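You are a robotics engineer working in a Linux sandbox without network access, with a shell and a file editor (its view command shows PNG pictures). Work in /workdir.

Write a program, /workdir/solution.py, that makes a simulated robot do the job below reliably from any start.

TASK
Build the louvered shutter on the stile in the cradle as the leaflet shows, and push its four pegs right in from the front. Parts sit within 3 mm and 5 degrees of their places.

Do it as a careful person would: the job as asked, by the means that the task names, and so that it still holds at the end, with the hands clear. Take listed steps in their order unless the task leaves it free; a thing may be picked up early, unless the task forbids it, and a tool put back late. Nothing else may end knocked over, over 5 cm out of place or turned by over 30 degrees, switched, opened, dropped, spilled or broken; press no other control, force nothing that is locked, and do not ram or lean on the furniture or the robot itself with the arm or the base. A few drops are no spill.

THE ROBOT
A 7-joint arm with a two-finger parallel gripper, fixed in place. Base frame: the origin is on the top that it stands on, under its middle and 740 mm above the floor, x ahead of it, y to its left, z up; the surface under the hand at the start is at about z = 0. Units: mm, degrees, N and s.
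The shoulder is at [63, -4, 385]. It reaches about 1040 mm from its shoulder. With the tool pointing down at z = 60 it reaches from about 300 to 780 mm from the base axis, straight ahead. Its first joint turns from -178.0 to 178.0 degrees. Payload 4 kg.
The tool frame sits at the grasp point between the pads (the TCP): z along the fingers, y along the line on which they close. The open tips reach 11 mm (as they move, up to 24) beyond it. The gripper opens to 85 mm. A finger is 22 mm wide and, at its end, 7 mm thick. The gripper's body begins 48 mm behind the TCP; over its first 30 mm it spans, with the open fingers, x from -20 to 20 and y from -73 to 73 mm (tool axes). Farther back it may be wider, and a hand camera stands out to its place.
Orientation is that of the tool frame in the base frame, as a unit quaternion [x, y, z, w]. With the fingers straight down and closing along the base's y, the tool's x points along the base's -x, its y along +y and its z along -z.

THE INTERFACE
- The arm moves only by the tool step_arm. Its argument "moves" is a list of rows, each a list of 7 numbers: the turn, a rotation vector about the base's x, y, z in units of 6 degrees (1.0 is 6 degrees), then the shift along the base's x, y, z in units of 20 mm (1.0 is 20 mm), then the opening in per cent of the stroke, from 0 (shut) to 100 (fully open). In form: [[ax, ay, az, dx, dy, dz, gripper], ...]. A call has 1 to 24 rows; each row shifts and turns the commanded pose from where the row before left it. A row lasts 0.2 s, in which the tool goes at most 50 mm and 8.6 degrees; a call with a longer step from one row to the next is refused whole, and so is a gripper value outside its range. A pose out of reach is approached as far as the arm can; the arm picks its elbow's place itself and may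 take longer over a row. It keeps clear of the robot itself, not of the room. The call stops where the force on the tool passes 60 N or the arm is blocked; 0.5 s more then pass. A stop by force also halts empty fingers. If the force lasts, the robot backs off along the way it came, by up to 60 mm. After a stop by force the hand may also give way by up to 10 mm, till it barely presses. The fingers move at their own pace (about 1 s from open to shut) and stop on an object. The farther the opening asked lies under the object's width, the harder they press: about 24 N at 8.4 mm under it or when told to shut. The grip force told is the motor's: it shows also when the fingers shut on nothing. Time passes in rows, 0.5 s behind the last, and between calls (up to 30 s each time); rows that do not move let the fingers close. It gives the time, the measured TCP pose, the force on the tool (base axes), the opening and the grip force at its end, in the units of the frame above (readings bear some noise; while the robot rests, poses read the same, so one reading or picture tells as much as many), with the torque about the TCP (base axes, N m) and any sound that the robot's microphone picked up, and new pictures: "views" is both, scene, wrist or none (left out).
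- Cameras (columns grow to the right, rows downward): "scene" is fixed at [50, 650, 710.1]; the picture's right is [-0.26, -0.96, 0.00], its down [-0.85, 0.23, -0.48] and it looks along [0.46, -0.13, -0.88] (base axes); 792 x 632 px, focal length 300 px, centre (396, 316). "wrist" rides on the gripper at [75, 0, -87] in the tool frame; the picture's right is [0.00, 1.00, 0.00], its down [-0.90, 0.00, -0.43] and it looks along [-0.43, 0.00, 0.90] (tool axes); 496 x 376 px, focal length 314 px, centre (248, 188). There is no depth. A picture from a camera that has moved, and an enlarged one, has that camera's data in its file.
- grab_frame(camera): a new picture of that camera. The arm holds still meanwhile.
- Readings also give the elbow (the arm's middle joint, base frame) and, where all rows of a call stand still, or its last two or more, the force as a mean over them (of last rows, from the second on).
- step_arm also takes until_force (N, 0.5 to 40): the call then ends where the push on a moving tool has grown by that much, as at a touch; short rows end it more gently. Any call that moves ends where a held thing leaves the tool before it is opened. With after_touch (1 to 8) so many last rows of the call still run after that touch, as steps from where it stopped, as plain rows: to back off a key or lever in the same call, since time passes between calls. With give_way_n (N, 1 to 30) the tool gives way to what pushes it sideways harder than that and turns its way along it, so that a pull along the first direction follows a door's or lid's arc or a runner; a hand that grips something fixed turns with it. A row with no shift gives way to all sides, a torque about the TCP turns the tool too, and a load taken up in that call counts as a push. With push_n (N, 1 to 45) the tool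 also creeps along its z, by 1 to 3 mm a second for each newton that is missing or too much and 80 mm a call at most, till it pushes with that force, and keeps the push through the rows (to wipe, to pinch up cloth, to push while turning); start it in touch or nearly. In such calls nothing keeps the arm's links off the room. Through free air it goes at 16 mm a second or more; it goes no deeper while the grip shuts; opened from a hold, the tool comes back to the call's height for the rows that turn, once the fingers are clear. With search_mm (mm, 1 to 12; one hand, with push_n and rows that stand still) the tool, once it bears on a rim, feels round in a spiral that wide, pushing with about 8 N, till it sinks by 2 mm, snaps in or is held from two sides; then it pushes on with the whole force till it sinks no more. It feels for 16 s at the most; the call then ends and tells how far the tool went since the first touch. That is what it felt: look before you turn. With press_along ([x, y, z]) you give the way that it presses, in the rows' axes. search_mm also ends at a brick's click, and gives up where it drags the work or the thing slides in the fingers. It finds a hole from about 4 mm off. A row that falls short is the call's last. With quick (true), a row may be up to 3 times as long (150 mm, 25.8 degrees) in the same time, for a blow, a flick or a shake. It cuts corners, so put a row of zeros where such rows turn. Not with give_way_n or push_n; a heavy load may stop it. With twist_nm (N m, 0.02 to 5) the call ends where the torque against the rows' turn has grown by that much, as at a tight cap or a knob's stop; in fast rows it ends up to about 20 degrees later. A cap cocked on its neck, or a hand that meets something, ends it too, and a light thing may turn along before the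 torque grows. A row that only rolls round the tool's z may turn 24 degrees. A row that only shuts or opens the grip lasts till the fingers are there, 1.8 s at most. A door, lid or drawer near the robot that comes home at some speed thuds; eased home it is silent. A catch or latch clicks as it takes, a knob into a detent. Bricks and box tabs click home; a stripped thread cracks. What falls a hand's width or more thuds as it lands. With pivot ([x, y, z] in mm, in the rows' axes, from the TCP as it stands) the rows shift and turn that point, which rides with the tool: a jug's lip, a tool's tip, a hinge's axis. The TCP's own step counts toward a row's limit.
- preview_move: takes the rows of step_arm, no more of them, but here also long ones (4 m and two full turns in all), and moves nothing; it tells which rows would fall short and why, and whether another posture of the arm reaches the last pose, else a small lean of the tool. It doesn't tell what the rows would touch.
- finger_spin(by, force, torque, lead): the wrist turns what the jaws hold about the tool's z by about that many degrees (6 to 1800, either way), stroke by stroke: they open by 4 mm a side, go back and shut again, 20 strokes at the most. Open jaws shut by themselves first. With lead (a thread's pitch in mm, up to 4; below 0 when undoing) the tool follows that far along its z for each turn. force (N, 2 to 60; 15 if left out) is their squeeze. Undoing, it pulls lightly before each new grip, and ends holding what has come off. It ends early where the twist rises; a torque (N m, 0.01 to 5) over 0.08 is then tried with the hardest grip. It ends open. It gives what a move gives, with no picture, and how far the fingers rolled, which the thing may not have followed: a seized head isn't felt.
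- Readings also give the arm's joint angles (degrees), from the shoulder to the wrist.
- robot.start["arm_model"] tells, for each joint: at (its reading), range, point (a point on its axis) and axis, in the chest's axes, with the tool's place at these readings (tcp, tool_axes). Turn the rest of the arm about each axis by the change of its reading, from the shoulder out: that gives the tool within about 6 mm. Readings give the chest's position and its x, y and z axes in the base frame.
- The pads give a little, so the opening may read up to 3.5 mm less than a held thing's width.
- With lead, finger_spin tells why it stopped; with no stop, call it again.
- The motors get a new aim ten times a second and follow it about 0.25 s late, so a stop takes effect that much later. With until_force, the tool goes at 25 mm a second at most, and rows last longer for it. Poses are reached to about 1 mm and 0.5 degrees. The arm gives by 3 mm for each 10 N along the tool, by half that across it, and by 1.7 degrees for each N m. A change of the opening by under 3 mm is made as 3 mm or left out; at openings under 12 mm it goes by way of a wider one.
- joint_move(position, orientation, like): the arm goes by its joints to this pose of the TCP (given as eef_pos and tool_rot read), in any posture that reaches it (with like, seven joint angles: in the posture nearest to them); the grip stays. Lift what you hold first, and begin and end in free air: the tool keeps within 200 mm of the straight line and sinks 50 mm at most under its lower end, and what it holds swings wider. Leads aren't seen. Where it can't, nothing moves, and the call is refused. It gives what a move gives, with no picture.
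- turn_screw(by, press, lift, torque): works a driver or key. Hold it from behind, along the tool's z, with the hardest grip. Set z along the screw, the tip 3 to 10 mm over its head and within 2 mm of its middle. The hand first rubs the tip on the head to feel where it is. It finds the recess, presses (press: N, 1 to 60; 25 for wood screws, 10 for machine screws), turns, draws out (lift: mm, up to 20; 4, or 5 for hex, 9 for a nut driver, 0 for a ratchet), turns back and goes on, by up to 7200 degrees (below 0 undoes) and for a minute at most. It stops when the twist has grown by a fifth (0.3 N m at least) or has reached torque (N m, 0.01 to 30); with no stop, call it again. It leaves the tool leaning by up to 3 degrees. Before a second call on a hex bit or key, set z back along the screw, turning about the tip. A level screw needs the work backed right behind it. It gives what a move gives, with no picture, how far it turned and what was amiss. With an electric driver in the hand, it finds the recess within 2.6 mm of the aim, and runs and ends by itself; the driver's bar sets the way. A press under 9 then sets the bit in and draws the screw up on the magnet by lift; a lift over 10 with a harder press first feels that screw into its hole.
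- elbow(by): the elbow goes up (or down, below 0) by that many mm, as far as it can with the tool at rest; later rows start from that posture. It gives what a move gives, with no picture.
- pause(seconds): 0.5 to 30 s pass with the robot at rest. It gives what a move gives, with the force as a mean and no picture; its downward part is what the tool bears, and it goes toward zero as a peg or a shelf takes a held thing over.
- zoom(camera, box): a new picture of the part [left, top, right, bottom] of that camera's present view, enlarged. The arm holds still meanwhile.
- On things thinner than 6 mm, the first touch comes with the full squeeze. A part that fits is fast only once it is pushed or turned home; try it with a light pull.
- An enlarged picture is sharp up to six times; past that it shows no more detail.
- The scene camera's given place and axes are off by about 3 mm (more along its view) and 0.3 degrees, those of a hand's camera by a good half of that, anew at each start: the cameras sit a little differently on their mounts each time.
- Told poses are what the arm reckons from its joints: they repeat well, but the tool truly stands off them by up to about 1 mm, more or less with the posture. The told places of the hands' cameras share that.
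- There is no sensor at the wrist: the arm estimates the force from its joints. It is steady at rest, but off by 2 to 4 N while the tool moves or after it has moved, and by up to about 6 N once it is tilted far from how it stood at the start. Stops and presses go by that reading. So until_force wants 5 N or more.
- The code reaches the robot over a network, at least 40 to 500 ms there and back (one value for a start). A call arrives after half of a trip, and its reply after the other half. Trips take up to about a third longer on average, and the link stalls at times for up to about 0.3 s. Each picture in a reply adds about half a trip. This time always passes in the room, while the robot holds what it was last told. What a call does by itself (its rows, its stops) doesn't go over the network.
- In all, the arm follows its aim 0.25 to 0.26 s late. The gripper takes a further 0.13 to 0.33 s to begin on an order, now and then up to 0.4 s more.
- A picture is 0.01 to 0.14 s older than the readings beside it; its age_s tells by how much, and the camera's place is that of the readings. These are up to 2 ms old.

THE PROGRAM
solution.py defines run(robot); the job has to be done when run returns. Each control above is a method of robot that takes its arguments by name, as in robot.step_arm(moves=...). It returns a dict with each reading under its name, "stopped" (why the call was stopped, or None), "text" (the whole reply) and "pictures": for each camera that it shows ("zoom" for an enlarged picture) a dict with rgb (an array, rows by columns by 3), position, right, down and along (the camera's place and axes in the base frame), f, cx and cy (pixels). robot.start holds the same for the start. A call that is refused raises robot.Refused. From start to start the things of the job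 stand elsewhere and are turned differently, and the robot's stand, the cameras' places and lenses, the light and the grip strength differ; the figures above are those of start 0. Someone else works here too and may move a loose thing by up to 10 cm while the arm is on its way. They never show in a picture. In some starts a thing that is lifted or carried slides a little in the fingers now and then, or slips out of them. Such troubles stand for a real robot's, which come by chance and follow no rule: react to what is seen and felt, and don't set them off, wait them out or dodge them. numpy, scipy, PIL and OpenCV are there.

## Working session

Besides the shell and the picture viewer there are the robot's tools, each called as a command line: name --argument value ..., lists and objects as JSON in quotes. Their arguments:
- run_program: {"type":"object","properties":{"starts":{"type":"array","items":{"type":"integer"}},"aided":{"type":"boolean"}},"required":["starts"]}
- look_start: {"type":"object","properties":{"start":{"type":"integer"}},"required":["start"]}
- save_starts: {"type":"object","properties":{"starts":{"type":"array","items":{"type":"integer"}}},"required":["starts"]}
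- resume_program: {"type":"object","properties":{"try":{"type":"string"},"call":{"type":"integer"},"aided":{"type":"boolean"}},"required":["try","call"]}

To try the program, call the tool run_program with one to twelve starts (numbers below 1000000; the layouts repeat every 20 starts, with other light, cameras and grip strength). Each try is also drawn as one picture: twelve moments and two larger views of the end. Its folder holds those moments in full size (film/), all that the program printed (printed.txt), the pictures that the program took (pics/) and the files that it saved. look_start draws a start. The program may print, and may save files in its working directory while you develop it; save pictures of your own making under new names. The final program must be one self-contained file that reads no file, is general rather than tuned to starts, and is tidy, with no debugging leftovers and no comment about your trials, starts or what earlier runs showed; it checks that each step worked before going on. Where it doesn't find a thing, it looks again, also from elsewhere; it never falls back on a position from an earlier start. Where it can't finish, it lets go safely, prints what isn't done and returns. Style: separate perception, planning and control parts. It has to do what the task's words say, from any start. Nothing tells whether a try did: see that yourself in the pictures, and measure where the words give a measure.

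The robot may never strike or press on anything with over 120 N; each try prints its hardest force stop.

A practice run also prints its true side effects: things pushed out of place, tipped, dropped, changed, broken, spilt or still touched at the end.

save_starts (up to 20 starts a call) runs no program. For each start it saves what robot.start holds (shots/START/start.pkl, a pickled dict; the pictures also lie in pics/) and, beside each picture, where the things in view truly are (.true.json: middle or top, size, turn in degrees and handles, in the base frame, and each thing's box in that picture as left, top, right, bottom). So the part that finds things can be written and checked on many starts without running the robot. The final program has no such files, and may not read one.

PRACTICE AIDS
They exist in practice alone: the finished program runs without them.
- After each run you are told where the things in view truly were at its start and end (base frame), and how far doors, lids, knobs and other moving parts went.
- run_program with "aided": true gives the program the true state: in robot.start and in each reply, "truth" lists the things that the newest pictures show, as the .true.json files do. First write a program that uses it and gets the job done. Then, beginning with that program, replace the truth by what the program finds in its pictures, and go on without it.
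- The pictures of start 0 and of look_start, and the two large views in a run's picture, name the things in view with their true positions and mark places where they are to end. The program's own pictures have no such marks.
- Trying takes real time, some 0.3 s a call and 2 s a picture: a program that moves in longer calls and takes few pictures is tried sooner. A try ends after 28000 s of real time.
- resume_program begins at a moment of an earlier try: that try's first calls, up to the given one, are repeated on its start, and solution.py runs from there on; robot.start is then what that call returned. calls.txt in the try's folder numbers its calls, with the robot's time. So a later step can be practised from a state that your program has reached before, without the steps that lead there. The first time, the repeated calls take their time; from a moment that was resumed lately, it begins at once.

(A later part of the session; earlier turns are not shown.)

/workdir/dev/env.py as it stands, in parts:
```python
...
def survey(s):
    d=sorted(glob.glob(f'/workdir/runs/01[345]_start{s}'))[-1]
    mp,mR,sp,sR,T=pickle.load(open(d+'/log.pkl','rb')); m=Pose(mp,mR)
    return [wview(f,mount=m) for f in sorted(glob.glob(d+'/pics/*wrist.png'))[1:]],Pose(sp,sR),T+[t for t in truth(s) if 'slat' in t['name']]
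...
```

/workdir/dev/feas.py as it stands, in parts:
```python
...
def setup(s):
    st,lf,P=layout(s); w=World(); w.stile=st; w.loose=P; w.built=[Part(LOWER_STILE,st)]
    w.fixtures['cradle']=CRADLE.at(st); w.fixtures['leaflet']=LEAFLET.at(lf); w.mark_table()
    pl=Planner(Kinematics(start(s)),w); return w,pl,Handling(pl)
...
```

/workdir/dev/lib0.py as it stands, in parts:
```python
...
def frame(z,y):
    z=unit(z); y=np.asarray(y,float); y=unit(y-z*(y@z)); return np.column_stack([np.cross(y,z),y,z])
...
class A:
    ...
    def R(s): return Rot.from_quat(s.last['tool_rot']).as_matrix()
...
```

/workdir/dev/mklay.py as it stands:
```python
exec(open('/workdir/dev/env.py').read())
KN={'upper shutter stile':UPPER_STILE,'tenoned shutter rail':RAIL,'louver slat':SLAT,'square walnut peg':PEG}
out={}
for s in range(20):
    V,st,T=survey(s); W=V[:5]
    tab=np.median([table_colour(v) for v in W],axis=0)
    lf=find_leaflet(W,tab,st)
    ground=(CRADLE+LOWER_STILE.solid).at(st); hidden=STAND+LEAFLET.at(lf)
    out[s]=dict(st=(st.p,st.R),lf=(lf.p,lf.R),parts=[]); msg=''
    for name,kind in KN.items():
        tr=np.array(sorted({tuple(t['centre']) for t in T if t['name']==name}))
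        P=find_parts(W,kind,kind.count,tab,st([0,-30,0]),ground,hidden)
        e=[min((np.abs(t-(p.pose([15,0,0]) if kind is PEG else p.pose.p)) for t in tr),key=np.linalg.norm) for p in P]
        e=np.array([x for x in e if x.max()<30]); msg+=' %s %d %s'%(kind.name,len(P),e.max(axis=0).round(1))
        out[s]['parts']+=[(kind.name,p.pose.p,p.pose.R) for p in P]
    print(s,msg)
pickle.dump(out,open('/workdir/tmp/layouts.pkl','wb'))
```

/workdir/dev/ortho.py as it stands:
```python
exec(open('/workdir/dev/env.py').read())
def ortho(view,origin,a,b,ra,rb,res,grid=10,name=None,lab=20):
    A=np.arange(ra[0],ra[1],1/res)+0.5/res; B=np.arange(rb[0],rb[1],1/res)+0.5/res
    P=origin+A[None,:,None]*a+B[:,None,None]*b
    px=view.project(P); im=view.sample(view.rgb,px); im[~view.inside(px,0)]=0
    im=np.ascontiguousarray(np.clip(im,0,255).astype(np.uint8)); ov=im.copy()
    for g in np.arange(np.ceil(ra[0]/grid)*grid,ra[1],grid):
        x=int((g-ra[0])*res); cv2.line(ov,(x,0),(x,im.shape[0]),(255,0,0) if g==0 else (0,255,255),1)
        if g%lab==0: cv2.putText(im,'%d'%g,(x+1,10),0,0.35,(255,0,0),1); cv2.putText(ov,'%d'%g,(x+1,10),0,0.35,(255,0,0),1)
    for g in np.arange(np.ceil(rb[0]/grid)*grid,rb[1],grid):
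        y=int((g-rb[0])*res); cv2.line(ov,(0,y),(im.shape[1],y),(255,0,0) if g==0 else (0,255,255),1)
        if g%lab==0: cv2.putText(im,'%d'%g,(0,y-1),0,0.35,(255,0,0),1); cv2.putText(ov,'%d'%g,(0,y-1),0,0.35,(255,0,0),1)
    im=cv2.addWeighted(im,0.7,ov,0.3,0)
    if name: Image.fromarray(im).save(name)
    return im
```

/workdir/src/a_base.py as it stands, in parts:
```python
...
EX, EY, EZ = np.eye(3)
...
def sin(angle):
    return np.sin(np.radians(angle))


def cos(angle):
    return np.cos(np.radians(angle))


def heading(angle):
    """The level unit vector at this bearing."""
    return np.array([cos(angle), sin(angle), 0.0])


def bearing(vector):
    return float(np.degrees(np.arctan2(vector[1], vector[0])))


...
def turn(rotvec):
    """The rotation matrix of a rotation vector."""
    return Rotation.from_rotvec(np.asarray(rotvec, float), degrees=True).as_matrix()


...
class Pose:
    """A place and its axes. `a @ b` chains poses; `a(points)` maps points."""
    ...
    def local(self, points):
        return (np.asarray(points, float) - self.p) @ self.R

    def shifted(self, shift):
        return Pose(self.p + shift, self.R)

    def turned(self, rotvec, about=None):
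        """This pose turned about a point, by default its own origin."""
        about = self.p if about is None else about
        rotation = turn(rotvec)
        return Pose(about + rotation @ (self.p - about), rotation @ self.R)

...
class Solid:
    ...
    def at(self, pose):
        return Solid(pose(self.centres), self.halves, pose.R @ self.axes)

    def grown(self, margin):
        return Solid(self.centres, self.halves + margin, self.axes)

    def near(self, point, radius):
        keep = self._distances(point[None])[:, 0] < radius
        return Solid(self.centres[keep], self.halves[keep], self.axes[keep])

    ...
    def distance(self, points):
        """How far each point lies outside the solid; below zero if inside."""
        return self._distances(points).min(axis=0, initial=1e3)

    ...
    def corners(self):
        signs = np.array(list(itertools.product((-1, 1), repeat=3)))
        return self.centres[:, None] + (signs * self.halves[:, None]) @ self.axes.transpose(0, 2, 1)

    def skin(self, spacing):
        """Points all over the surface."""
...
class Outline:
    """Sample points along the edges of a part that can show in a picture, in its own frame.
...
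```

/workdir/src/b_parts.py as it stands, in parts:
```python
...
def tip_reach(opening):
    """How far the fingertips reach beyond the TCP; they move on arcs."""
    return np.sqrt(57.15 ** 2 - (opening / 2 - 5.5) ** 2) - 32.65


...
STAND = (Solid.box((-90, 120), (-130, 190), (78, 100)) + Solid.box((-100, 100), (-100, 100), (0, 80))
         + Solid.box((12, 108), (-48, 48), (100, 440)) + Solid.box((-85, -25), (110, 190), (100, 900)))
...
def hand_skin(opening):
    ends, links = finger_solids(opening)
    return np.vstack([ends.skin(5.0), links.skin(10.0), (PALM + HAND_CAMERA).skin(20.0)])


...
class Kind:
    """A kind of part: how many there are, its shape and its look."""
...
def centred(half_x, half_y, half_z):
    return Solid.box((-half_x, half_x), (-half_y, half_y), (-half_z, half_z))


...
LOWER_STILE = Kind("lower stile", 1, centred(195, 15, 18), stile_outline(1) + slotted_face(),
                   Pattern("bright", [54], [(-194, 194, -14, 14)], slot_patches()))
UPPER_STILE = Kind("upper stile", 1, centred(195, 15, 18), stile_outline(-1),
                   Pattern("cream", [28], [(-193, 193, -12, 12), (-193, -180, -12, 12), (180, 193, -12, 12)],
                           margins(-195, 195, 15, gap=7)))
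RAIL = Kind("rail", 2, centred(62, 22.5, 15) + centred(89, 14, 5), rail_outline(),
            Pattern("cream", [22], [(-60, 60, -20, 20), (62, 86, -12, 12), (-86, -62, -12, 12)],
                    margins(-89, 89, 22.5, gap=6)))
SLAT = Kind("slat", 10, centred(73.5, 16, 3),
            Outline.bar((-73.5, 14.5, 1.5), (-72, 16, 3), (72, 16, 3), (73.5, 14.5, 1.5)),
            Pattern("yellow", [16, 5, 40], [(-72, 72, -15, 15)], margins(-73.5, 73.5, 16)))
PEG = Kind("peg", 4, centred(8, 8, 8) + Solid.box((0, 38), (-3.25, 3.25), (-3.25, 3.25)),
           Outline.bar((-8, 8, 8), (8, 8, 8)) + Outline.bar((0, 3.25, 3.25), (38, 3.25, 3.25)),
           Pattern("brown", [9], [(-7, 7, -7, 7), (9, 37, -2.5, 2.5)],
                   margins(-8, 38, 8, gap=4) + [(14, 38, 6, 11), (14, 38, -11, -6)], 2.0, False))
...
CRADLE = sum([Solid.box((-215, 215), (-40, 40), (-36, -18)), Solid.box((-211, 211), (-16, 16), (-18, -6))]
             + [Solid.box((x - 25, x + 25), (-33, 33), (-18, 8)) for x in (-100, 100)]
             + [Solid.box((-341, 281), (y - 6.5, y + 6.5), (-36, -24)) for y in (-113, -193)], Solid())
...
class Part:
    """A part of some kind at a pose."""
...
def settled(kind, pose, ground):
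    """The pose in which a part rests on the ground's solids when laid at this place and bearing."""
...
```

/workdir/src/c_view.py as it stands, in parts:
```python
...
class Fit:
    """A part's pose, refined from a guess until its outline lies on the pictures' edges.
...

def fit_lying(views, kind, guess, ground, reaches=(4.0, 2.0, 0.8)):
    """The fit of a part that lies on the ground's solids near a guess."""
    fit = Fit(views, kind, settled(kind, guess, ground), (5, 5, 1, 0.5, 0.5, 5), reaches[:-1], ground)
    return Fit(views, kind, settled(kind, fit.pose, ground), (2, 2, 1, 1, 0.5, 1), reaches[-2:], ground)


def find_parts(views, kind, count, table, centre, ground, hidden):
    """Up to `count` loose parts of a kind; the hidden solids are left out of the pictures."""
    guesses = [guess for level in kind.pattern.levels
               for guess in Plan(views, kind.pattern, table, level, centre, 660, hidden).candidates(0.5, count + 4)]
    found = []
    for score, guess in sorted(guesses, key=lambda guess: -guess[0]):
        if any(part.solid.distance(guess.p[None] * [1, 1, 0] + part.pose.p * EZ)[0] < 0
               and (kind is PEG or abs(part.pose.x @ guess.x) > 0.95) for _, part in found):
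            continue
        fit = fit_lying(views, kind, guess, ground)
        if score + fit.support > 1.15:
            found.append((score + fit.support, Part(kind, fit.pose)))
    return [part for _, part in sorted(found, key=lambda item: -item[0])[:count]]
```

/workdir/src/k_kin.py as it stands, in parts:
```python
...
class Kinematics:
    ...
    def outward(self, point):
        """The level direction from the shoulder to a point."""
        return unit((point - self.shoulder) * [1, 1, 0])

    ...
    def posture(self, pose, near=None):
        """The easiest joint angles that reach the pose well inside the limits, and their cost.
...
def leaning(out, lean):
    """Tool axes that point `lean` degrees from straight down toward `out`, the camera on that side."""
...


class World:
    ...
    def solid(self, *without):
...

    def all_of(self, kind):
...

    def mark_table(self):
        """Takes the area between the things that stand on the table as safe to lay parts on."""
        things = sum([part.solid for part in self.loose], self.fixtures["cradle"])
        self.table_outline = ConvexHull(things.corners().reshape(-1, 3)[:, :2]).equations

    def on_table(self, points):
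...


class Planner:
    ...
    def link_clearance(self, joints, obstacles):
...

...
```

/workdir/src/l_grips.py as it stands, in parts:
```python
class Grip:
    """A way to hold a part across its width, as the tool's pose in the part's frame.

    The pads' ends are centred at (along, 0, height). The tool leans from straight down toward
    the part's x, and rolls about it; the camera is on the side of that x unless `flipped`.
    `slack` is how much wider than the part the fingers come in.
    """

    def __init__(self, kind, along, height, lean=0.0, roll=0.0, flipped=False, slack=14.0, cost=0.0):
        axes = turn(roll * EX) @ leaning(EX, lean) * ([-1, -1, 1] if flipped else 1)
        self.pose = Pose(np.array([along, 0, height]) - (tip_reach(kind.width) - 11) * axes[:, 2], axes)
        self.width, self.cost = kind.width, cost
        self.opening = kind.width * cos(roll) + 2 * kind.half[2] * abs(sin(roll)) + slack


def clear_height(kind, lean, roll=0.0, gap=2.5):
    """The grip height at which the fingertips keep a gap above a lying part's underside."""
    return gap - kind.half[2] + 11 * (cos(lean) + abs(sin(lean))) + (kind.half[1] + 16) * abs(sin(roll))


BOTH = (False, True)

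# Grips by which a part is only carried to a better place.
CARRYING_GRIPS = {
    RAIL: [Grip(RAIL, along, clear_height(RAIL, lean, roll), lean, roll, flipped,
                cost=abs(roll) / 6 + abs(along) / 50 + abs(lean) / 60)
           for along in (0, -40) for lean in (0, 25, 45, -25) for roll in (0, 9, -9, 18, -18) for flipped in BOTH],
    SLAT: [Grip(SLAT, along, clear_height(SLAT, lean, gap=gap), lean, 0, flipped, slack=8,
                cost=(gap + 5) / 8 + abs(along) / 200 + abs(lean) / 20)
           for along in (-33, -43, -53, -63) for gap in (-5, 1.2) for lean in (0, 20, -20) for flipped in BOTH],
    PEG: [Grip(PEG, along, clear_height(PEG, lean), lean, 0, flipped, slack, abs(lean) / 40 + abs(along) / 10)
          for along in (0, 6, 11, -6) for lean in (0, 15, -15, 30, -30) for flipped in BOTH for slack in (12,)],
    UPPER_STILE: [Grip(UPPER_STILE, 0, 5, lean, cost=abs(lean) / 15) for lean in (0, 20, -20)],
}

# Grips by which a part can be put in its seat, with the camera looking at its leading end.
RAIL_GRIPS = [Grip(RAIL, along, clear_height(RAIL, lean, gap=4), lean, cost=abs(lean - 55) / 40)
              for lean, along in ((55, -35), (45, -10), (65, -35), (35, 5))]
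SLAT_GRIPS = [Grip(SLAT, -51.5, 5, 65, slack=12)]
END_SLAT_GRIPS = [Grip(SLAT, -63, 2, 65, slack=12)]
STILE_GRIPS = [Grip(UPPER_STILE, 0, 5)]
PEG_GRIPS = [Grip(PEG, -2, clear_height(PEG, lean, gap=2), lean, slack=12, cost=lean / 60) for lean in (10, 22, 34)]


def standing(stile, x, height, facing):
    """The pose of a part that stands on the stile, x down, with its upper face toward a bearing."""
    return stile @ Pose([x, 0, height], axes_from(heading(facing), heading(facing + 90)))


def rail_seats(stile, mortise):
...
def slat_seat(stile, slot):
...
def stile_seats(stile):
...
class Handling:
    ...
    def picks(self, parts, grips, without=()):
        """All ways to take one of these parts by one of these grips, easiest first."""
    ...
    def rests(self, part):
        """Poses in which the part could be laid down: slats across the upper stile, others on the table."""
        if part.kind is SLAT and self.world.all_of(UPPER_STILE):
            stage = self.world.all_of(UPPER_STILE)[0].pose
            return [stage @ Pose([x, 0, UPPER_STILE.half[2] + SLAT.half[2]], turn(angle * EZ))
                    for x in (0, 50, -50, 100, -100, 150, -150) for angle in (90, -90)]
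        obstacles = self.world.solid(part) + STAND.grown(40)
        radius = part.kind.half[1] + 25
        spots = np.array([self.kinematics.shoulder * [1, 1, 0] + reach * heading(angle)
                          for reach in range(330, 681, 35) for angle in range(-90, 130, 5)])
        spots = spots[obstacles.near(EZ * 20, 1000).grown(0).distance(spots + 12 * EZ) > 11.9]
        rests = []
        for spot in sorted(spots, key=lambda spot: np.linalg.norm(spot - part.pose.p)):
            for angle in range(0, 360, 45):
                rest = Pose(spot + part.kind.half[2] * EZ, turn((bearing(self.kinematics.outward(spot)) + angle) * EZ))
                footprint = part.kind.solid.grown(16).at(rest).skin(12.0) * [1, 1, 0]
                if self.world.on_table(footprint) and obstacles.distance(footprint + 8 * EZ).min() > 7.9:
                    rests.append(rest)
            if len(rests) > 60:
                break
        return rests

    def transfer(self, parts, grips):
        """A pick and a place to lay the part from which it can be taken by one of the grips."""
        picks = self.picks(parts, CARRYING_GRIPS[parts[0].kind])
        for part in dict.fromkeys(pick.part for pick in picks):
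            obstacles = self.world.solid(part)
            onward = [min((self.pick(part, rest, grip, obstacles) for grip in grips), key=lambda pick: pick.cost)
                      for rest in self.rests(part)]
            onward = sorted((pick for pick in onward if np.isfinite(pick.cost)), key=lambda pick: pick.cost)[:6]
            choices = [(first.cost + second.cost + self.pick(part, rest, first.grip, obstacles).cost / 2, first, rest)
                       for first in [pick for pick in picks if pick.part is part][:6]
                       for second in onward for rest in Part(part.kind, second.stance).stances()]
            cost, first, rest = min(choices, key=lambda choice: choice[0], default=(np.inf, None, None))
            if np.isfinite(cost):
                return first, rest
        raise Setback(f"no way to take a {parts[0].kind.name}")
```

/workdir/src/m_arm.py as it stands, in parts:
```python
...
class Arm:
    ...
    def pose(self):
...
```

```bash
cd /workdir; python3 - <<'E'
s=open('src/l_grips.py').read()
s=s.replace('''STILE_GRIPS = [Grip(UPPER_STILE, 0, 5)]
PEG_GRIPS = [Grip(PEG, -2, clear_height(PEG, lean, gap=2), lean, slack=12, cost=lean / 60) for lean in (10, 22, 34)]''',
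'''STILE_GRIPS = [Grip(UPPER_STILE, 0, clear_height(UPPER_STILE, lean, gap=12), lean, cost=abs(lean) / 40)
               for lean in (0, 15, -15, 28, -28)]
PEG_GRIPS = [Grip(PEG, -2, clear_height(PEG, lean, gap=2), lean, 0, True, 12, lean / 60) for lean in (10, 20, 30)]''')
s=s.replace('''    UPPER_STILE: [Grip(UPPER_STILE, 0, 5, lean, cost=abs(lean) / 15) for lean in (0, 20, -20)],
''','''    UPPER_STILE: [Grip(UPPER_STILE, 0, 8, lean, roll) for lean in (0, 28, -28) for roll in (0, 12, -12)],
''')
a=s.index("        obstacles = self.world.solid(part) + STAND.grown(40)"); b=s.index("    def transfer(")
s=s[:a]+'''        obstacles = self.world.solid(part) + STAND.grown(40)
        spots = np.array([self.kinematics.shoulder * [1, 1, 0] + reach * heading(angle)
                          for reach in range(330, 721, 30) for angle in range(-90, 130, 4)])
        spots = spots[obstacles.distance(spots + 15 * EZ) > 14.9]
        footprint = np.unique(part.kind.solid.grown(4).skin(12.0) * [1, 1, 0], axis=0)
        rests = []
        for spot in sorted(spots, key=lambda spot: np.linalg.norm(spot - part.pose.p)):
            nearby = obstacles.near(spot, 250)
            for angle in range(0, 360, 30):
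                rest = Pose(spot, turn((bearing(self.kinematics.outward(spot)) + angle) * EZ))
                if self.world.on_table(rest(footprint)) and nearby.distance(rest(footprint) + 8 * EZ).min() > 7.9:
                    rests.append(rest.shifted(part.kind.half[2] * EZ))
        return rests[:400:1 + len(rests[:400]) // 100]

'''+s[b:]
open('src/l_grips.py','w').write(s)
s=open('src/k_kin.py').read()
s=s.replace('''        things = sum([part.solid for part in self.loose], self.fixtures["cradle"])
        self.table_outline = ConvexHull(things.corners().reshape(-1, 3)[:, :2]).equations''','''        things = sum([part.solid for part in self.loose], self.fixtures["cradle"] + STAND)
        self.table_outline = ConvexHull(things.corners().reshape(-1, 3)[:, :2]).equations''')
open('src/k_kin.py','w').write(s)
E
(python3 dev/feas.py 0 1 2 3 4 5 6 7 8 9 > tmp/f1.txt &  python3 dev/feas.py 10 11 12 13 14 15 16 17 18 19 > tmp/f2.txt; wait); cat tmp/f1.txt tmp/f2.txt | grep -v "slat[089].*inf" | grep -E "^[0-9]|FAIL|NO|via|inf\]  t|c[3-9]\." | grep -v "rail. p.*\]  t" | cut -c1-190
```

```text
0 [263.38 210.03  35.98] rv [ 0.   -0.   90.05]
   rail1 p[-18   0  12] z[ 0.7  0.  -0.7] c1.1 seat [0.3 0.5] via p[ 0  2 15] z[ 0.  -0.2 -1. ] c2.1 rest [346.04 -92.82 -20.99] rv [  -0.      0.   -118.05] t1.6
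   stile p[ 6  0 20] z[-0.5  0.  -0.9] c1.1 seat [0.2 inf]  t0.1
   peg11 p[-4  0 20] z[ 0.2  0.  -1. ] c0.7 seat [0.2] via p[ 3  0 21] z[-0.3  0.  -1. ] c1.3 rest [365.36 -53.31 -27.99] rv [  0.    -0.   155.95] t2.0
1 [334.51  32.06  36.1 ] rv [-0.    0.01 45.06]
   stile p[ 6  0 20] z[-0.5  0.  -0.9] c1.0 seat [0.1 inf]  t0.1
2 [315.18 259.86  35.87] rv [-0.    0.   90.03]
   peg11 p[-4  0 20] z[ 0.2  0.  -1. ] c0.7 seat [0.2] via p[ 0  0 19] z[ 0.  0. -1.] c1.0 rest [287.92  97.8  -27.84] rv [ -0.01  -0.   163.97] t1.8
3 [442.47  -4.34  36.27] rv [-0.    0.   44.97]
   rail1 p[-44   0  11] z[ 0.8  0.  -0.6] c1.1 seat [0.3 0.5] via p[-45  -2  18] z[ 0.4  0.1 -0.9] c3.9 rest [349.83 -97.13 -21.27] rv [  0.     0.   -90.97] t1.5
   peg01 p[-9  0 21] z[ 0.5  0.  -0.9] c1.1 seat [0.2] via p[ 0  0 19] z[ 0.  0. -1.] c0.5 rest [243.15  97.84 -28.27] rv [ -0.    -0.   161.03] t1.0
   peg11 FAIL no way to take a peg
4 [314.57 260.28  35.91] rv [ 0.   -0.   90.04]
   rail1 p[-44   0  11] z[ 0.8  0.  -0.6] c1.1 seat [0.3 0.5] via p[ 5  2 18] z[-0.4 -0.1 -0.9] c2.8 rest [370.15 -26.34 -20.94] rv [  -0.01    0.   -144.04] t1.4
   peg01 p[-9  0 21] z[ 0.5  0.  -0.9] c1.1 seat [0.2] via p[ 0  0 19] z[ 0.  0. -1.] c0.8 rest [258.98 105.54 -27.93] rv [  0.01   0.   163.96] t1.1
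   peg10 p[-4  0 20] z[ 0.2  0.  -1. ] c0.7 seat [0.1] via p[ 0  0 19] z[ 0.  0. -1.] c1.1 rest [190.94  90.27 -27.92] rv [  0.01   0.   159.96] t1.6
   peg11 FAIL no way to take a peg
5 [335.08  30.83  35.89] rv [ 0.   -0.01 45.04]
   rail1 p[-44   0  11] z[ 0.8  0.  -0.6] c1.0 seat [0.3 0.5] via p[0 0 9] z[ 0.  0. -1.] c1.3 rest [322.7  -12.86 -20.93] rv [ 0.01  0.01 70.96] t1.6
   stile p[ 6  0 20] z[-0.5  0.  -0.9] c1.1 seat [0.1 inf]  t0.1
   peg01 p[-9  0 21] z[ 0.5  0.  -0.9] c1.0 seat [0.2] via p[ 0  0 19] z[ 0.  0. -1.] c0.8 rest [276.41  40.75 -27.92] rv [  0.01   0.   164.96] t1.5
   peg10 p[-4  0 20] z[ 0.2  0.  -1. ] c0.7 seat [0.2] via p[ 0  0 19] z[ 0.  0. -1.] c0.8 rest [290.03 110.58 -27.92] rv [  0.01  -0.   172.96] t2.3
   peg11 p[-4  0 20] z[ 0.2  0.  -1. ] c0.8 seat [0.2] via p[ 0  0 19] z[ 0.  0. -1.] c1.2 rest [343.33  63.94 -27.93] rv [  -0.01    0.   -161.04] t1.9
6 [406.94 -39.47  35.88] rv [-0.    0.   45.02]
   peg00 p[-9  0 21] z[ 0.5  0.  -0.9] c1.0 seat [0.] via p[ 0  0 19] z[ 0.  0. -1.] c0.8 rest [224.45  85.48 -27.87] rv [ -0.    -0.   156.98] t2.0
   peg01 p[-9  0 21] z[ 0.5  0.  -0.9] c1.1 seat [0.2] via p[ 0  0 19] z[ 0.  0. -1.] c0.6 rest [252.06  73.75 -27.87] rv [ -0.    -0.   126.98] t1.5
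   peg11 p[-4  0 20] z[ 0.2  0.  -1. ] c0.7 seat [0.2] via p[ 0  0 19] z[ 0.  0. -1.] c0.6 rest [378.28  67.88 -27.86] rv [ -0.    -0.   160.98] t1.7
7 [164.43 209.76  36.01] rv [-0.    0.   90.03]
   stile p[ 6  0 20] z[-0.5  0.  -0.9] c1.0 seat [0.1 inf]  t0.1
   peg10 p[-7  0 21] z[ 0.3  0.  -0.9] c1.0 seat [0.5] via p[ 3  0 21] z[-0.3  0.  -1. ] c2.2 rest [ 353.91 -101.04  -27.99] rv [ -0.    -0.   129.97] t1.5
   peg11 p[-4  0 20] z[ 0.2  0.  -1. ] c0.7 seat [0.2] via p[-3  0 21] z[ 0.3  0.  -1. ] c2.5 rest [377.02 -20.58 -27.99] rv [ -0.    -0.   167.97] t1.7
8 [405.05 -38.31  35.81] rv [ 0.   -0.   45.05]
   peg01 p[-9  0 21] z[ 0.5  0.  -0.9] c1.1 seat [0.2] via p[ 0  0 19] z[ 0.  0. -1.] c0.5 rest [264.2   25.63 -27.82] rv [  0.     0.   122.95] t1.3
   peg11 p[-4  0 20] z[ 0.2  0.  -1. ] c0.7 seat [0.2] via p[ 3  0 21] z[-0.3  0.  -1. ] c1.1 rest [362.97  24.53 -27.82] rv [  0.    -0.   156.95] t1.5
9 [313.83 259.61  35.81] rv [ 0.01 -0.01 89.9 ]
   slat9 FAIL no way to take a slat
   peg01 p[-9  0 21] z[ 0.5  0.  -0.9] c1.0 seat [0.2] via p[ 0  0 19] z[ 0.  0. -1.] c1.2 rest [201.49 121.77 -27.85] rv [  0.02   0.   164.1 ] t1.2
   peg10 p[-4  0 20] z[ 0.2  0.  -1. ] c0.7 seat [0.1] via p[-9  0 21] z[ 0.3  0.  -1. ] c1.7 rest [162.98 100.1  -27.84] rv [  0.02   0.   160.1 ] t1.7
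   peg11 FAIL no way to take a peg
10 [264.93 260.96  35.97] rv [-0.   -0.   90.01]
   rail1 p[-44   0  11] z[ 0.8  0.  -0.6] c1.1 seat [0.3 0.5] via p[ 5  2 18] z[-0.4 -0.1 -0.9] c2.7 rest [ 374.75 -133.03  -20.97] rv [ 0.   -0.   91.99] t2.1
   stile p[ 6  0 20] z[-0.5  0.  -0.9] c1.3 seat [0.1 inf]  t0.1
   peg11 FAIL no way to take a peg
11 [315.32 259.02  35.78] rv [-0.    0.   90.03]
   peg01 p[-9  0 21] z[ 0.5  0.  -0.9] c1.3 seat [0.2] via p[ 0  0 19] z[ 0.  0. -1.] c0.7 rest [304.62  49.95 -27.77] rv [   0.     -0.   -140.03] t1.1
   peg10 p[-4  0 20] z[ 0.2  0.  -1. ] c0.9 seat [0.1] via p[ 3  0 21] z[-0.3  0.  -1. ] c1.6 rest [297.02 -40.6  -27.77] rv [-0.   -0.   91.97] t1.5
   peg11 FAIL no way to take a peg
12 [314.9  361.48  35.88] rv [ 0.  -0.  90.1]
   rail0 p[-44   0  11] z[ 0.8  0.  -0.6] c1.5 seat [0.1 inf] via p[ 5  2 18] z[-0.4 -0.1 -0.9] c3.1 rest [ -5.03  96.18 -20.88] rv [0.  0.  5.9] t2.1
   rail1 FAIL no way to take a rail
   peg01 p[-7  0 21] z[ 0.3  0.  -0.9] c0.8 seat [0.2] via p[ 3  0 21] z[-0.3  0.  -1. ] c0.9 rest [108.31 154.81 -27.89] rv [  0.    0.  167.9] t1.4
   peg10 p[-4  0 20] z[ 0.2  0.  -1. ] c0.7 seat [0.1] via p[ 0  0 19] z[ 0.  0. -1.] c1.1 rest [244.26  80.72 -27.89] rv [  0.    0.  163.9] t1.6
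   peg11 FAIL no way to take a peg
13 [315.   260.17  36.01] rv [ 0.   -0.   90.12]
   peg00 p[-9  0 21] z[ 0.5  0.  -0.9] c1.0 seat [0.1] via p[ 0  0 19] z[ 0.  0. -1.] c0.6 rest [201.6  122.16 -28.03] rv [  0.01  -0.   163.88] t1.2
   peg01 p[-9  0 21] z[ 0.5  0.  -0.9] c1.0 seat [0.2] via p[ 0  0 19] z[ 0.  0. -1.] c0.8 rest [201.6  122.16 -28.03] rv [  0.01  -0.   163.88] t0.9
   peg10 p[-4  0 20] z[ 0.2  0.  -1. ] c0.7 seat [0.1] via p[ 9  0 21] z[-0.3  0.  -1. ] c1.6 rest [316.88  88.83 -28.03] rv [  0.01  -0.   163.88] t1.7
   peg11 p[-4  0 20] z[ 0.2  0.  -1. ] c0.7 seat [0.2] via p[-13   0  21] z[ 0.5  0.  -0.9] c3.3 rest [219.34  79.99 -28.03] rv [  0.01  -0.   159.88] t1.1
14 [405.77  31.53  36.01] rv [-0.    0.   44.96]
   rail1 p[-44   0  11] z[ 0.8  0.  -0.6] c1.1 seat [0.3 0.5] via p[ 5  2 18] z[-0.4 -0.1 -0.9] c2.8 rest [ 374.81 -104.27  -21.  ] rv [-0.   -0.   93.04] t1.4
   peg01 p[-9  0 21] z[ 0.5  0.  -0.9] c1.0 seat [0.2] via p[ 0  0 19] z[ 0.  0. -1.] c0.9 rest [225.77  90.5  -28.  ] rv [ -0.    -0.   165.04] t1.0
   peg10 p[-4  0 20] z[ 0.2  0.  -1. ] c0.7 seat [0.1] via p[ 3  0 21] z[-0.3  0.  -1. ] c1.9 rest [312.72  67.27 -28.  ] rv [ -0.    -0.   165.04] t1.5
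   peg11 p[-4  0 20] z[ 0.2  0.  -1. ] c0.7 seat [0.2] via p[14  0 21] z[-0.3  0.  -1. ] c2.1 rest [351.56 102.38 -28.  ] rv [ -0.    -0.   169.04] t1.3
15 [215.63 261.13  36.04] rv [ 0.   -0.   90.08]
   stile p[ 6  0 20] z[-0.5  0.  -0.9] c1.4 seat [0.1 inf]  t0.1
   peg11 p[-4  0 20] z[ 0.2  0.  -1. ] c0.7 seat [0.2] via p[ 3  0 21] z[-0.3  0.  -1. ] c1.8 rest [344.43 -18.4  -28.07] rv [  0.01   0.   163.92] t1.4
16 [313.98 258.79  35.88] rv [-0.   -0.   90.02]
   rail1 p[-18   0  12] z[ 0.7  0.  -0.7] c1.2 seat [0.3 inf] via p[ 0  3 21] z[ 0.  -0.3 -1. ] c3.5 rest [ 351.75 -127.72  -20.88] rv [ 0.   -0.   87.98] t0.8
   peg00 p[-9  0 21] z[ 0.5  0.  -0.9] c1.3 seat [0.1] via p[ 0  0 19] z[ 0.  0. -1.] c0.7 rest [289.34   9.81 -27.88] rv [ 0.   -0.   95.98] t1.2
   peg01 p[-9  0 21] z[ 0.5  0.  -0.9] c1.2 seat [0.2] via p[14  0 21] z[-0.3  0.  -1. ] c2.0 rest [-224.33  -74.12  -27.88] rv [  0.    -0.   155.98] t0.8
   peg10 FAIL no way to take a peg
   peg11 FAIL no way to take a peg
17 [335.62 -39.33  36.11] rv [-0.    0.   44.92]
   stile p[ 6  0 20] z[-0.5  0.  -0.9] c1.0 seat [0.2 inf]  t0.1
18 [405.93 -37.96  35.96] rv [ 0.   -0.   44.98]
19 [371.8   -3.15  36.01] rv [-0.    0.   45.01]
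   stile p[ 6  0 20] z[-0.5  0.  -0.9] c1.0 seat [0.2 inf]  t0.1
   peg01 p[-9  0 21] z[ 0.5  0.  -0.9] c1.1 seat [0.2] via p[ 0  0 19] z[ 0.  0. -1.] c0.6 rest [303.51  82.88 -27.99] rv [ -0.    -0.   164.99] t1.4
   peg10 p[-4  0 20] z[ 0.2  0.  -1. ] c0.8 seat [0.] via p[ 0  0 19] z[ 0.  0. -1.] c1.0 rest [306.58  -0.08 -27.99] rv [ -0.    -0.   126.99] t1.9
   peg11 p[-4  0 20] z[ 0.2  0.  -1. ] c0.7 seat [0.2] via p[ 3  0 21] z[-0.3  0.  -1. ] c1.1 rest [332.49  75.11 -27.99] rv [ -0.    -0.   164.99] t1.8
```

```bash
cd /workdir; cat > tmp/t.py <<'E'
__name__='x'
exec(open('/workdir/dev/feas.py').read())
def why(pl,pose,op,obs):
    j,c=pl.kinematics.posture(pose)
    pts=hand_skin(round(op)); d=(obs+STAND).distance(pose(pts))
    return 'c %.1f link %s hand %.1f at %s'%(c,None if j is None else round(pl.link_clearance(j,obs)),d.min(),pts[d.argmin()].round())
ims=[]
exec(open('/workdir/dev/ortho.py').read())
for s in range(20):
    w,pl,h=setup(s); st=w.stile
    def rep(p,tag):
        print(s,tag,p.kind.name,st.local(p.pose.p).round(),'dir %.0f'%bearing(st.R.T@p.pose.x),'r %.0f'%np.linalg.norm((p.pose.p-pl.kinematics.shoulder)[:2]),'rel %.0f'%((bearing(p.pose.x)-bearing(pl.kinematics.outward(p.pose.p))+180)%360-180),why(pl,p.pose@CARRYING_GRIPS[p.kind][0].pose,CARRYING_GRIPS[p.kind][0].opening,w.solid(p)))
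        ims.append(ortho(survey(s)[0][2 if p.kind is not SLAT else 1],p.pose.p,st.x,-st.y,(-100,100),(-100,100),1.5,grid=50,lab=50))
    for p in w.all_of(RAIL):
        if not h.picks([p],CARRYING_GRIPS[RAIL],without=w.all_of(RAIL)): rep(p,'')
    w.built+=[Part(RAIL,rail_seats(st,m)[0]) for m in (0,1)]
    if s==9:
      for p in w.all_of(SLAT):
        if not h.picks([p],CARRYING_GRIPS[SLAT],without=w.all_of(SLAT)): rep(p,'')
    w.loose=w.all_of(PEG)
    w.built+=[Part(SLAT,slat_seat(st,i)) for i in range(10)]+[Part(UPPER_STILE,stile_seats(st)[0])]
    for p in w.all_of(PEG):
        if not h.picks([p],CARRYING_GRIPS[PEG],without=w.all_of(PEG)): rep(p,'')
while len(ims)%5: ims.append(ims[0]*0)
Image.fromarray(np.vstack([np.hstack(ims[i:i+5]) for i in range(0,len(ims),5)])).save('tmp/o.png')
E
python3 tmp/t.py
```

```text
3  peg [457.   1. -29.] dir 59 r 774 rel 79 c inf link None hand 2.4 at [ 11. -21.  24.]
4  peg [235. -37. -29.] dir 99 r 575 rel 130 c 0.4 link -5 hand -13.1 at [  46.  -46. -172.]
9  slat [-365. -122.  -34.] dir 85 r 390 rel -169 c 1.4 link 97 hand -5.7 at [-11. -27.  23.]
9  peg [441.  -8. -29.] dir 59 r 748 rel 80 c inf link None hand 2.0 at [-11. -21.  24.]
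10  peg [489.  92. -28.] dir 97 r 759 rel 105 c inf link None hand 2.6 at [ 11. -21.  24.]
11  peg [486.  65. -28.] dir 64 r 769 rel 79 c inf link None hand 2.4 at [-11. -21.  24.]
12  rail [ 426. -132.  -21.] dir 80 r 877 rel 106 c inf link None hand 4.7 at [-11. -36.  19.]
12  peg [230. -40. -28.] dir 98 r 661 rel 124 c 0.3 link -7 hand -14.9 at [  46.  -46. -172.]
16  peg [474. 110. -28.] dir 68 r 747 rel 79 c inf link None hand -8.3 at [-17. -52. -46.]
16  peg [232. -52. -29.] dir 68 r 578 rel 100 c 0.3 link 2 hand -5.4 at [  7. -28.  14.]
```

View /workdir/tmp/o.png

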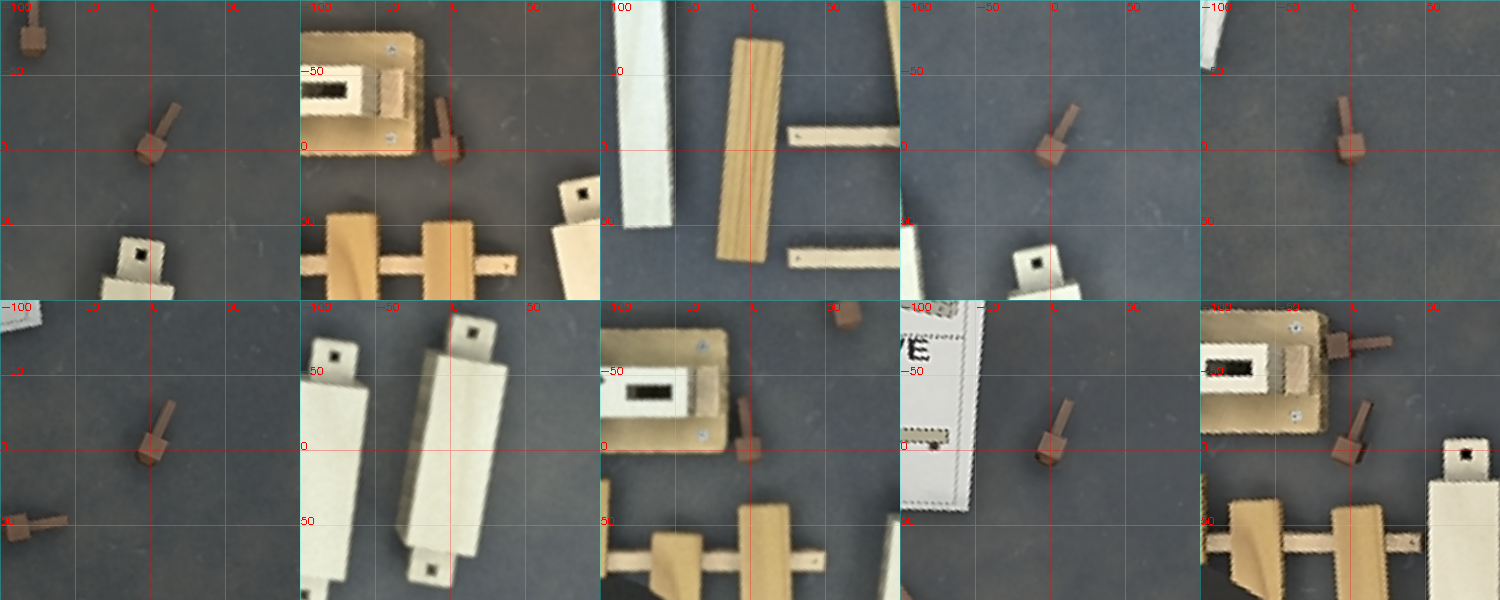

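```bash
cd /workdir; python3 - <<'E'
s=open('src/l_grips.py').read()
a=s.index('class Grip:'); b=s.index('def standing')
s='''class Grip:
    """A way to hold a part, as the tool's pose in the part's frame.

    The fingers close across the part, `along` its x, with their tips a `gap` above its underside.
    The tool leans from straight down toward that x, and the camera is on that side unless
    `flipped`. A `skew` turns all this about the vertical, and the part follows as the fingers
    close. They come in wider than the part by the `slack`.
    """

    def __init__(self, kind, along, lean, gap, flipped=False, skew=0.0, slack=14.0, cost=0.0):
        self.width, self.cost = kind.width, cost
        self.opening = self.width / cos(skew) + 22 * abs(sin(skew)) + slack
        axes = turn(skew * EZ) @ leaning(EX, lean) * ([-1, -1, 1] if flipped else 1)
        pads = np.array([along, 0, gap - kind.half[2] + 11 * (cos(lean) + abs(sin(lean)))])
        self.pose = Pose(pads - (tip_reach(self.width) - 11) * axes[:, 2], axes)


BOTH = (False, True)


def lengthwise_peg_grip(aside, lean, flipped):
    """A peg taken between the back of its head and its tip."""
    grip = Grip(Kind("peg", 4, centred(8, 23, 8), Outline(), None), aside, lean, 2.0, flipped, slack=12,
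                cost=0.8 + abs(lean) / 40 + abs(aside) / 10)
    grip.pose = Pose(15 * EX, turn(90 * EZ)) @ grip.pose
    return grip


# Grips by which a part is only carried to a better place.
CARRYING_GRIPS = {
    RAIL: [Grip(RAIL, along, lean, 4.0, skew=skew, cost=abs(skew) / 10 + abs(along) / 80 + abs(lean) / 60)
           for along, lean in ((0, 0), (0, -25), (0, 25), (-20, 45), (-45, 62)) for skew in (0, 14, -14, 28, -28)],
    SLAT: [Grip(SLAT, along, lean, gap, flipped, slack=8, cost=(gap + 5) / 8 + abs(along) / 200 + abs(lean) / 20)
           for along in (-33, -43, -53, -63) for lean in (0, 20, -20) for gap in (-5, 1.3) for flipped in BOTH],
    PEG: [Grip(PEG, along, lean, 2.0, flipped, slack=12, cost=abs(lean) / 40 + abs(along) / 10)
          for along in (0, 6, 11, -6) for lean in (0, 15, -15, 30, -30) for flipped in BOTH]
    + [lengthwise_peg_grip(aside, lean, flipped)
       for aside in (0, 5, -5) for lean in (0, 15, -15, 30, -30) for flipped in BOTH],
    UPPER_STILE: [Grip(UPPER_STILE, 0, lean, 8.0, skew=skew, cost=abs(skew) / 10)
                  for lean in (0, 28, -28, 45) for skew in (0, 20, -20)],
}

# Grips by which a part can be put in its seat, with the camera looking at its leading end.
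RAIL_GRIPS = [Grip(RAIL, along, lean, 4.0, cost=abs(lean - 55) / 40)
              for along, lean in ((-35, 55), (-10, 45), (-35, 65), (5, 35))]
SLAT_GRIPS = [Grip(SLAT, -51.5, 65, -6.6, slack=12)]
END_SLAT_GRIPS = [Grip(SLAT, -63, 65, -9.6, slack=12)]
STILE_GRIPS = [Grip(UPPER_STILE, 0, lean, 12.0, cost=abs(lean) / 40) for lean in (0, 15, -15, 28, -28)]
PEG_GRIPS = [Grip(PEG, -2, lean, 2.0, True, slack=12, cost=lean / 60) for lean in (10, 20, 30)]


'''+s[b:]
open('src/l_grips.py','w').write(s)
s=open('src/c_view.py').read()
a=s.index('def fit_lying'); b=s.index('def find_parts')
s=s[:a]+'''def fit_lying(views, kind, guess, ground, reaches=(4.0, 2.0, 0.8)):
    """The fit of a part that lies on the ground's solids near a guess, askew if nothing else fits."""
    fit = Fit(views, kind, settled(kind, guess, ground), (5, 5, 0, 0, 0, 5), reaches[:-1], ground)
    fit = Fit(views, kind, settled(kind, fit.pose, ground), (2, 2, 0, 0, 0, 1), reaches[-2:], ground)
    if fit.support > 0.55:
        return fit
    askew = Fit(views, kind, fit.pose, (3, 3, 3, 8, 3, 3), reaches, ground)
    return askew if askew.support > fit.support + 0.15 else fit


'''+s[b:]
open('src/c_view.py','w').write(s)
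E
python3 dev/mklay.py | cut -c1-150 | head -20
cat > tmp/t.py <<'E'
__name__='x'
exec(open('/workdir/dev/feas.py').read())
st=Pose([400,0,36]); 
rails=[Part(RAIL,rail_seats(st,m)[0]) for m in (0,1)]
for slot in (0,1,8,9):
    obs=sum([p.solid for p in rails]+[Part(SLAT,slat_seat(st,i)).solid for i in range(slot)],LOWER_STILE.solid.at(st)+CRADLE.at(st))
    res=[]
    for d in (22,16,13,10,8):
      for h in (5,2,0,-2):
        g=Grip(SLAT,-73.5+d,65,h-11.6)
        for short in (0,4,6,8):
          for tw in (0,-1.5,1.5,-3,3):
            for tn in (0,-1,1,-2,2):
                if max(abs(tw),abs(tn))>0.4*short+0.1: continue
                seat=slat_seat(st,slot); mouth=seat([73.5-12,0,0])
                P=seat.shifted(EZ*short).turned(tw*seat.z+tn*seat.y,mouth)@g.pose
                c=min(obs.distance(P(hand_skin(o))).min() for o in (32,37))
                res.append((round(c,1),d,h,short,tw,tn))
    print(slot)
    for short in (0,4,6,8):
        for d in (22,16,13,10,8): 
            r=sorted([x for x in res if x[3]==short and x[1]==d],reverse=True)
            r0=[x for x in r if x[4]==0 and x[5]==0]
            if r[0][0]>-0.5: print('  ',[tuple(map(float,x)) for x in r[:2]],'untilted',tuple(map(float,r0[0])))
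        if short==0 and slot in(1,): break
E
python3 tmp/t.py
```

```text
0  upper stile 1 [1.7 0.5 0. ] rail 2 [1.8 0.4 0. ] slat 10 [2.  0.5 0. ] peg 4 [3.9 0.3 0. ]
1  upper stile 1 [0.  0.3 0. ] rail 2 [1.8 0.7 0. ] slat 10 [1.8 1.2 0.2] peg 4 [3.1 1.6 0. ]
2  upper stile 1 [0.3 1.2 0. ] rail 2 [0.6 0.5 0. ] slat 10 [1.1 0.9 0.2] peg 4 [1.7 1.9 0. ]
3  upper stile 1 [0.4 0.7 0. ] rail 2 [1.6 1.1 0. ] slat 10 [1.7 1.4 0.3] peg 4 [1.1 0.6 0. ]
4  upper stile 1 [9.9 2.  0. ] rail 2 [0.6 0.7 0. ] slat 10 [0.8 0.7 0.9] peg 4 [2.4 1.6 0. ]
5  upper stile 1 [1.6 2.1 0. ] rail 2 [1.2 1.1 0. ] slat 10 [1.1 2.1 0.6] peg 4 [3.5 0.6 0. ]
6  upper stile 1 [1.1 2.6 0. ] rail 2 [1.  0.9 0. ] slat 10 [1.5 1.5 0.3] peg 4 [2.  1.4 0. ]
7  upper stile 1 [0.3 0.2 0. ] rail 2 [0.5 0.4 0. ] slat 10 [0.8 0.9 0. ] peg 4 [2.6 0.9 0. ]
8  upper stile 1 [1.5 0.3 0. ] rail 2 [1.1 0.8 0. ] slat 10 [2.1 0.8 0.6] peg 4 [3.  2.6 0. ]
9  upper stile 1 [2.4 0.3 0. ] rail 2 [0.5 1.1 0. ] slat 10 [1.6 1.2 0.7] peg 4 [2.8 1.4 0. ]
10  upper stile 1 [0.1 0.2 0. ] rail 2 [1.  1.4 0. ] slat 10 [1.  1.3 0.2] peg 4 [1.7 2.  0. ]
11  upper stile 1 [0.5 1.7 0. ] rail 2 [0.3 1.3 0. ] slat 10 [1.1 1.1 0.2] peg 4 [2.3 1.5 0. ]
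12  upper stile 1 [0.8 0.6 0. ] rail 2 [0.3 2.6 0. ] slat 10 [1.8 2.  0.1] peg 4 [1.8 2.6 0. ]
13  upper stile 1 [0.9 2.9 5. ] rail 2 [0. 1. 0.] slat 10 [1.1 1.4 0. ] peg 4 [2.5 1.2 0. ]
14  upper stile 1 [1.1 1.1 0. ] rail 2 [0.2 0.4 0. ] slat 10 [1.5 1.1 0.3] peg 4 [2.1 0.8 0. ]
15  upper stile 1 [0.9 0.1 0. ] rail 2 [0.8 2.3 0. ] slat 10 [1.8 1.7 0.1] peg 4 [2.5 1.8 0. ]
16  upper stile 1 [1.2 1.5 0. ] rail 2 [0.8 1.9 0. ] slat 10 [1.3 1.8 0.1] peg 4 [3.9 3.2 0. ]
17  upper stile 1 [0.8 0.7 0. ] rail 2 [1.2 1.3 0. ] slat 10 [0.8 1.5 0.1] peg 4 [2.3 2.2 0. ]
18  upper stile 1 [0.9 0.1 0. ] rail 2 [0.7 0.8 0. ] slat 10 [0.7 0.9 0.1] peg 4 [2.6 1.2 0. ]
19  upper stile 1 [0.5 0.7 0. ] rail 2 [1.2 0.1 0. ] slat 10 [1.4 0.6 0. ] peg 4 [1.2 2.1 0. ]
0
   [(1.0, 8.0, 5.0, 4.0, -1.5, 1.0), (-0.1, 8.0, 5.0, 4.0, 0.0, 1.0)] untilted (-1.5, 8.0, 5.0, 4.0, 0.0, 0.0)
   [(-0.2, 13.0, 5.0, 6.0, -1.5, 2.0), (-1.2, 13.0, 5.0, 6.0, -1.5, 1.0)] untilted (-3.1, 13.0, 5.0, 6.0, 0.0, 0.0)
   [(1.1, 10.0, 5.0, 6.0, -1.5, 2.0), (1.0, 10.0, 5.0, 6.0, -1.5, 1.0)] untilted (-1.5, 10.0, 5.0, 6.0, 0.0, 0.0)
   [(2.7, 8.0, 5.0, 6.0, -1.5, 2.0), (1.8, 8.0, 5.0, 6.0, 0.0, 2.0)] untilted (-0.0, 8.0, 5.0, 6.0, 0.0, 0.0)
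   [(-0.2, 22.0, 5.0, 8.0, -3.0, 2.0), (-1.9, 22.0, 5.0, 8.0, -3.0, 1.0)] untilted (-7.3, 22.0, 5.0, 8.0, 0.0, 0.0)
   [(0.5, 16.0, 5.0, 8.0, -3.0, 2.0), (-0.3, 16.0, 2.0, 8.0, -3.0, 2.0)] untilted (-3.7, 16.0, 5.0, 8.0, 0.0, 0.0)
   [(2.7, 13.0, 5.0, 8.0, -3.0, 2.0), (1.7, 13.0, 5.0, 8.0, -3.0, 1.0)] untilted (-1.5, 13.0, 5.0, 8.0, 0.0, 0.0)
   [(4.7, 10.0, 5.0, 8.0, -3.0, 2.0), (3.9, 10.0, 5.0, 8.0, -3.0, 1.0)] untilted (-0.0, 10.0, 5.0, 8.0, 0.0, 0.0)
   [(6.4, 8.0, 5.0, 8.0, -3.0, 2.0), (5.4, 8.0, 5.0, 8.0, -3.0, 1.0)] untilted (1.5, 8.0, 5.0, 8.0, 0.0, 0.0)
1
   [(4.0, 22.0, 5.0, 0.0, 0.0, 0.0), (1.0, 22.0, 2.0, 0.0, 0.0, 0.0)] untilted (4.0, 22.0, 5.0, 0.0, 0.0, 0.0)
   [(4.0, 16.0, 5.0, 0.0, 0.0, 0.0), (1.0, 16.0, 2.0, 0.0, 0.0, 0.0)] untilted (4.0, 16.0, 5.0, 0.0, 0.0, 0.0)
   [(4.0, 13.0, 5.0, 0.0, 0.0, 0.0), (1.0, 13.0, 2.0, 0.0, 0.0, 0.0)] untilted (4.0, 13.0, 5.0, 0.0, 0.0, 0.0)
   [(4.0, 10.0, 5.0, 0.0, 0.0, 0.0), (1.0, 10.0, 2.0, 0.0, 0.0, 0.0)] untilted (4.0, 10.0, 5.0, 0.0, 0.0, 0.0)
   [(4.0, 8.0, 5.0, 0.0, 0.0, 0.0), (1.0, 8.0, 2.0, 0.0, 0.0, 0.0)] untilted (4.0, 8.0, 5.0, 0.0, 0.0, 0.0)
8
   [(0.8, 13.0, 2.0, 0.0, 0.0, 0.0), (-1.0, 13.0, 0.0, 0.0, 0.0, 0.0)] untilted (0.8, 13.0, 2.0, 0.0, 0.0, 0.0)
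   [(0.8, 10.0, 2.0, 0.0, 0.0, 0.0), (-1.0, 10.0, 0.0, 0.0, 0.0, 0.0)] untilted (0.8, 10.0, 2.0, 0.0, 0.0, 0.0)
   [(0.8, 8.0, 2.0, 0.0, 0.0, 0.0), (-1.0, 8.0, 0.0, 0.0, 0.0, 0.0)] untilted (0.8, 8.0, 2.0, 0.0, 0.0, 0.0)
   [(2.0, 16.0, 5.0, 4.0, 1.5, -1.0), (1.8, 16.0, 2.0, 4.0, 1.5, 1.0)] untilted (0.8, 16.0, 2.0, 4.0, 0.0, 0.0)
   [(1.9, 13.0, 5.0, 4.0, 1.5, -1.0), (1.8, 13.0, 2.0, 4.0, 1.5, 1.0)] untilted (0.8, 13.0, 2.0, 4.0, 0.0, 0.0)
   [(1.9, 10.0, 5.0, 4.0, 1.5, 0.0), (1.9, 10.0, 5.0, 4.0, 1.5, -1.0)] untilted (0.8, 10.0, 2.0, 4.0, 0.0, 0.0)
   [(3.4, 8.0, 5.0, 4.0, 1.5, 0.0), (3.1, 8.0, 2.0, 4.0, 1.5, 1.0)] untilted (1.4, 8.0, 5.0, 4.0, 0.0, 0.0)
   [(0.4, 22.0, 5.0, 6.0, 1.5, -1.0), (0.1, 22.0, 5.0, 6.0, 1.5, -2.0)] untilted (-1.5, 22.0, 0.0, 6.0, 0.0, 0.0)
   [(2.0, 16.0, 5.0, 6.0, 1.5, -1.0), (1.8, 16.0, 2.0, 6.0, 1.5, 1.0)] untilted (0.8, 16.0, 2.0, 6.0, 0.0, 0.0)
   [(1.9, 13.0, 5.0, 6.0, 1.5, -1.0), (1.8, 13.0, 2.0, 6.0, 1.5, 1.0)] untilted (0.8, 13.0, 2.0, 6.0, 0.0, 0.0)
   [(3.4, 10.0, 5.0, 6.0, 1.5, 0.0), (3.1, 10.0, 2.0, 6.0, 1.5, 1.0)] untilted (1.4, 10.0, 5.0, 6.0, 0.0, 0.0)
   [(4.4, 8.0, 5.0, 6.0, 1.5, 1.0), (4.0, 8.0, 5.0, 6.0, 1.5, 0.0)] untilted (3.3, 8.0, 5.0, 6.0, 0.0, 0.0)
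   [(3.5, 22.0, 5.0, 8.0, 3.0, 0.0), (2.9, 22.0, 5.0, 8.0, 3.0, 1.0)] untilted (-0.2, 22.0, 2.0, 8.0, 0.0, 0.0)
   [(4.0, 16.0, 5.0, 8.0, 3.0, 0.0), (3.5, 16.0, 2.0, 8.0, 3.0, 2.0)] untilted (0.8, 16.0, 2.0, 8.0, 0.0, 0.0)
   [(4.3, 13.0, 5.0, 8.0, 3.0, 1.0), (4.2, 13.0, 2.0, 8.0, 3.0, 2.0)] untilted (1.0, 13.0, 2.0, 8.0, 0.0, 0.0)
   [(6.3, 10.0, 5.0, 8.0, 3.0, 1.0), (5.5, 10.0, 2.0, 8.0, 3.0, 2.0)] untilted (3.3, 10.0, 5.0, 8.0, 0.0, 0.0)
   [(7.3, 8.0, 5.0, 8.0, 3.0, 2.0), (6.3, 8.0, 5.0, 8.0, 3.0, 1.0)] untilted (4.0, 8.0, 5.0, 8.0, 0.0, 0.0)
9
```

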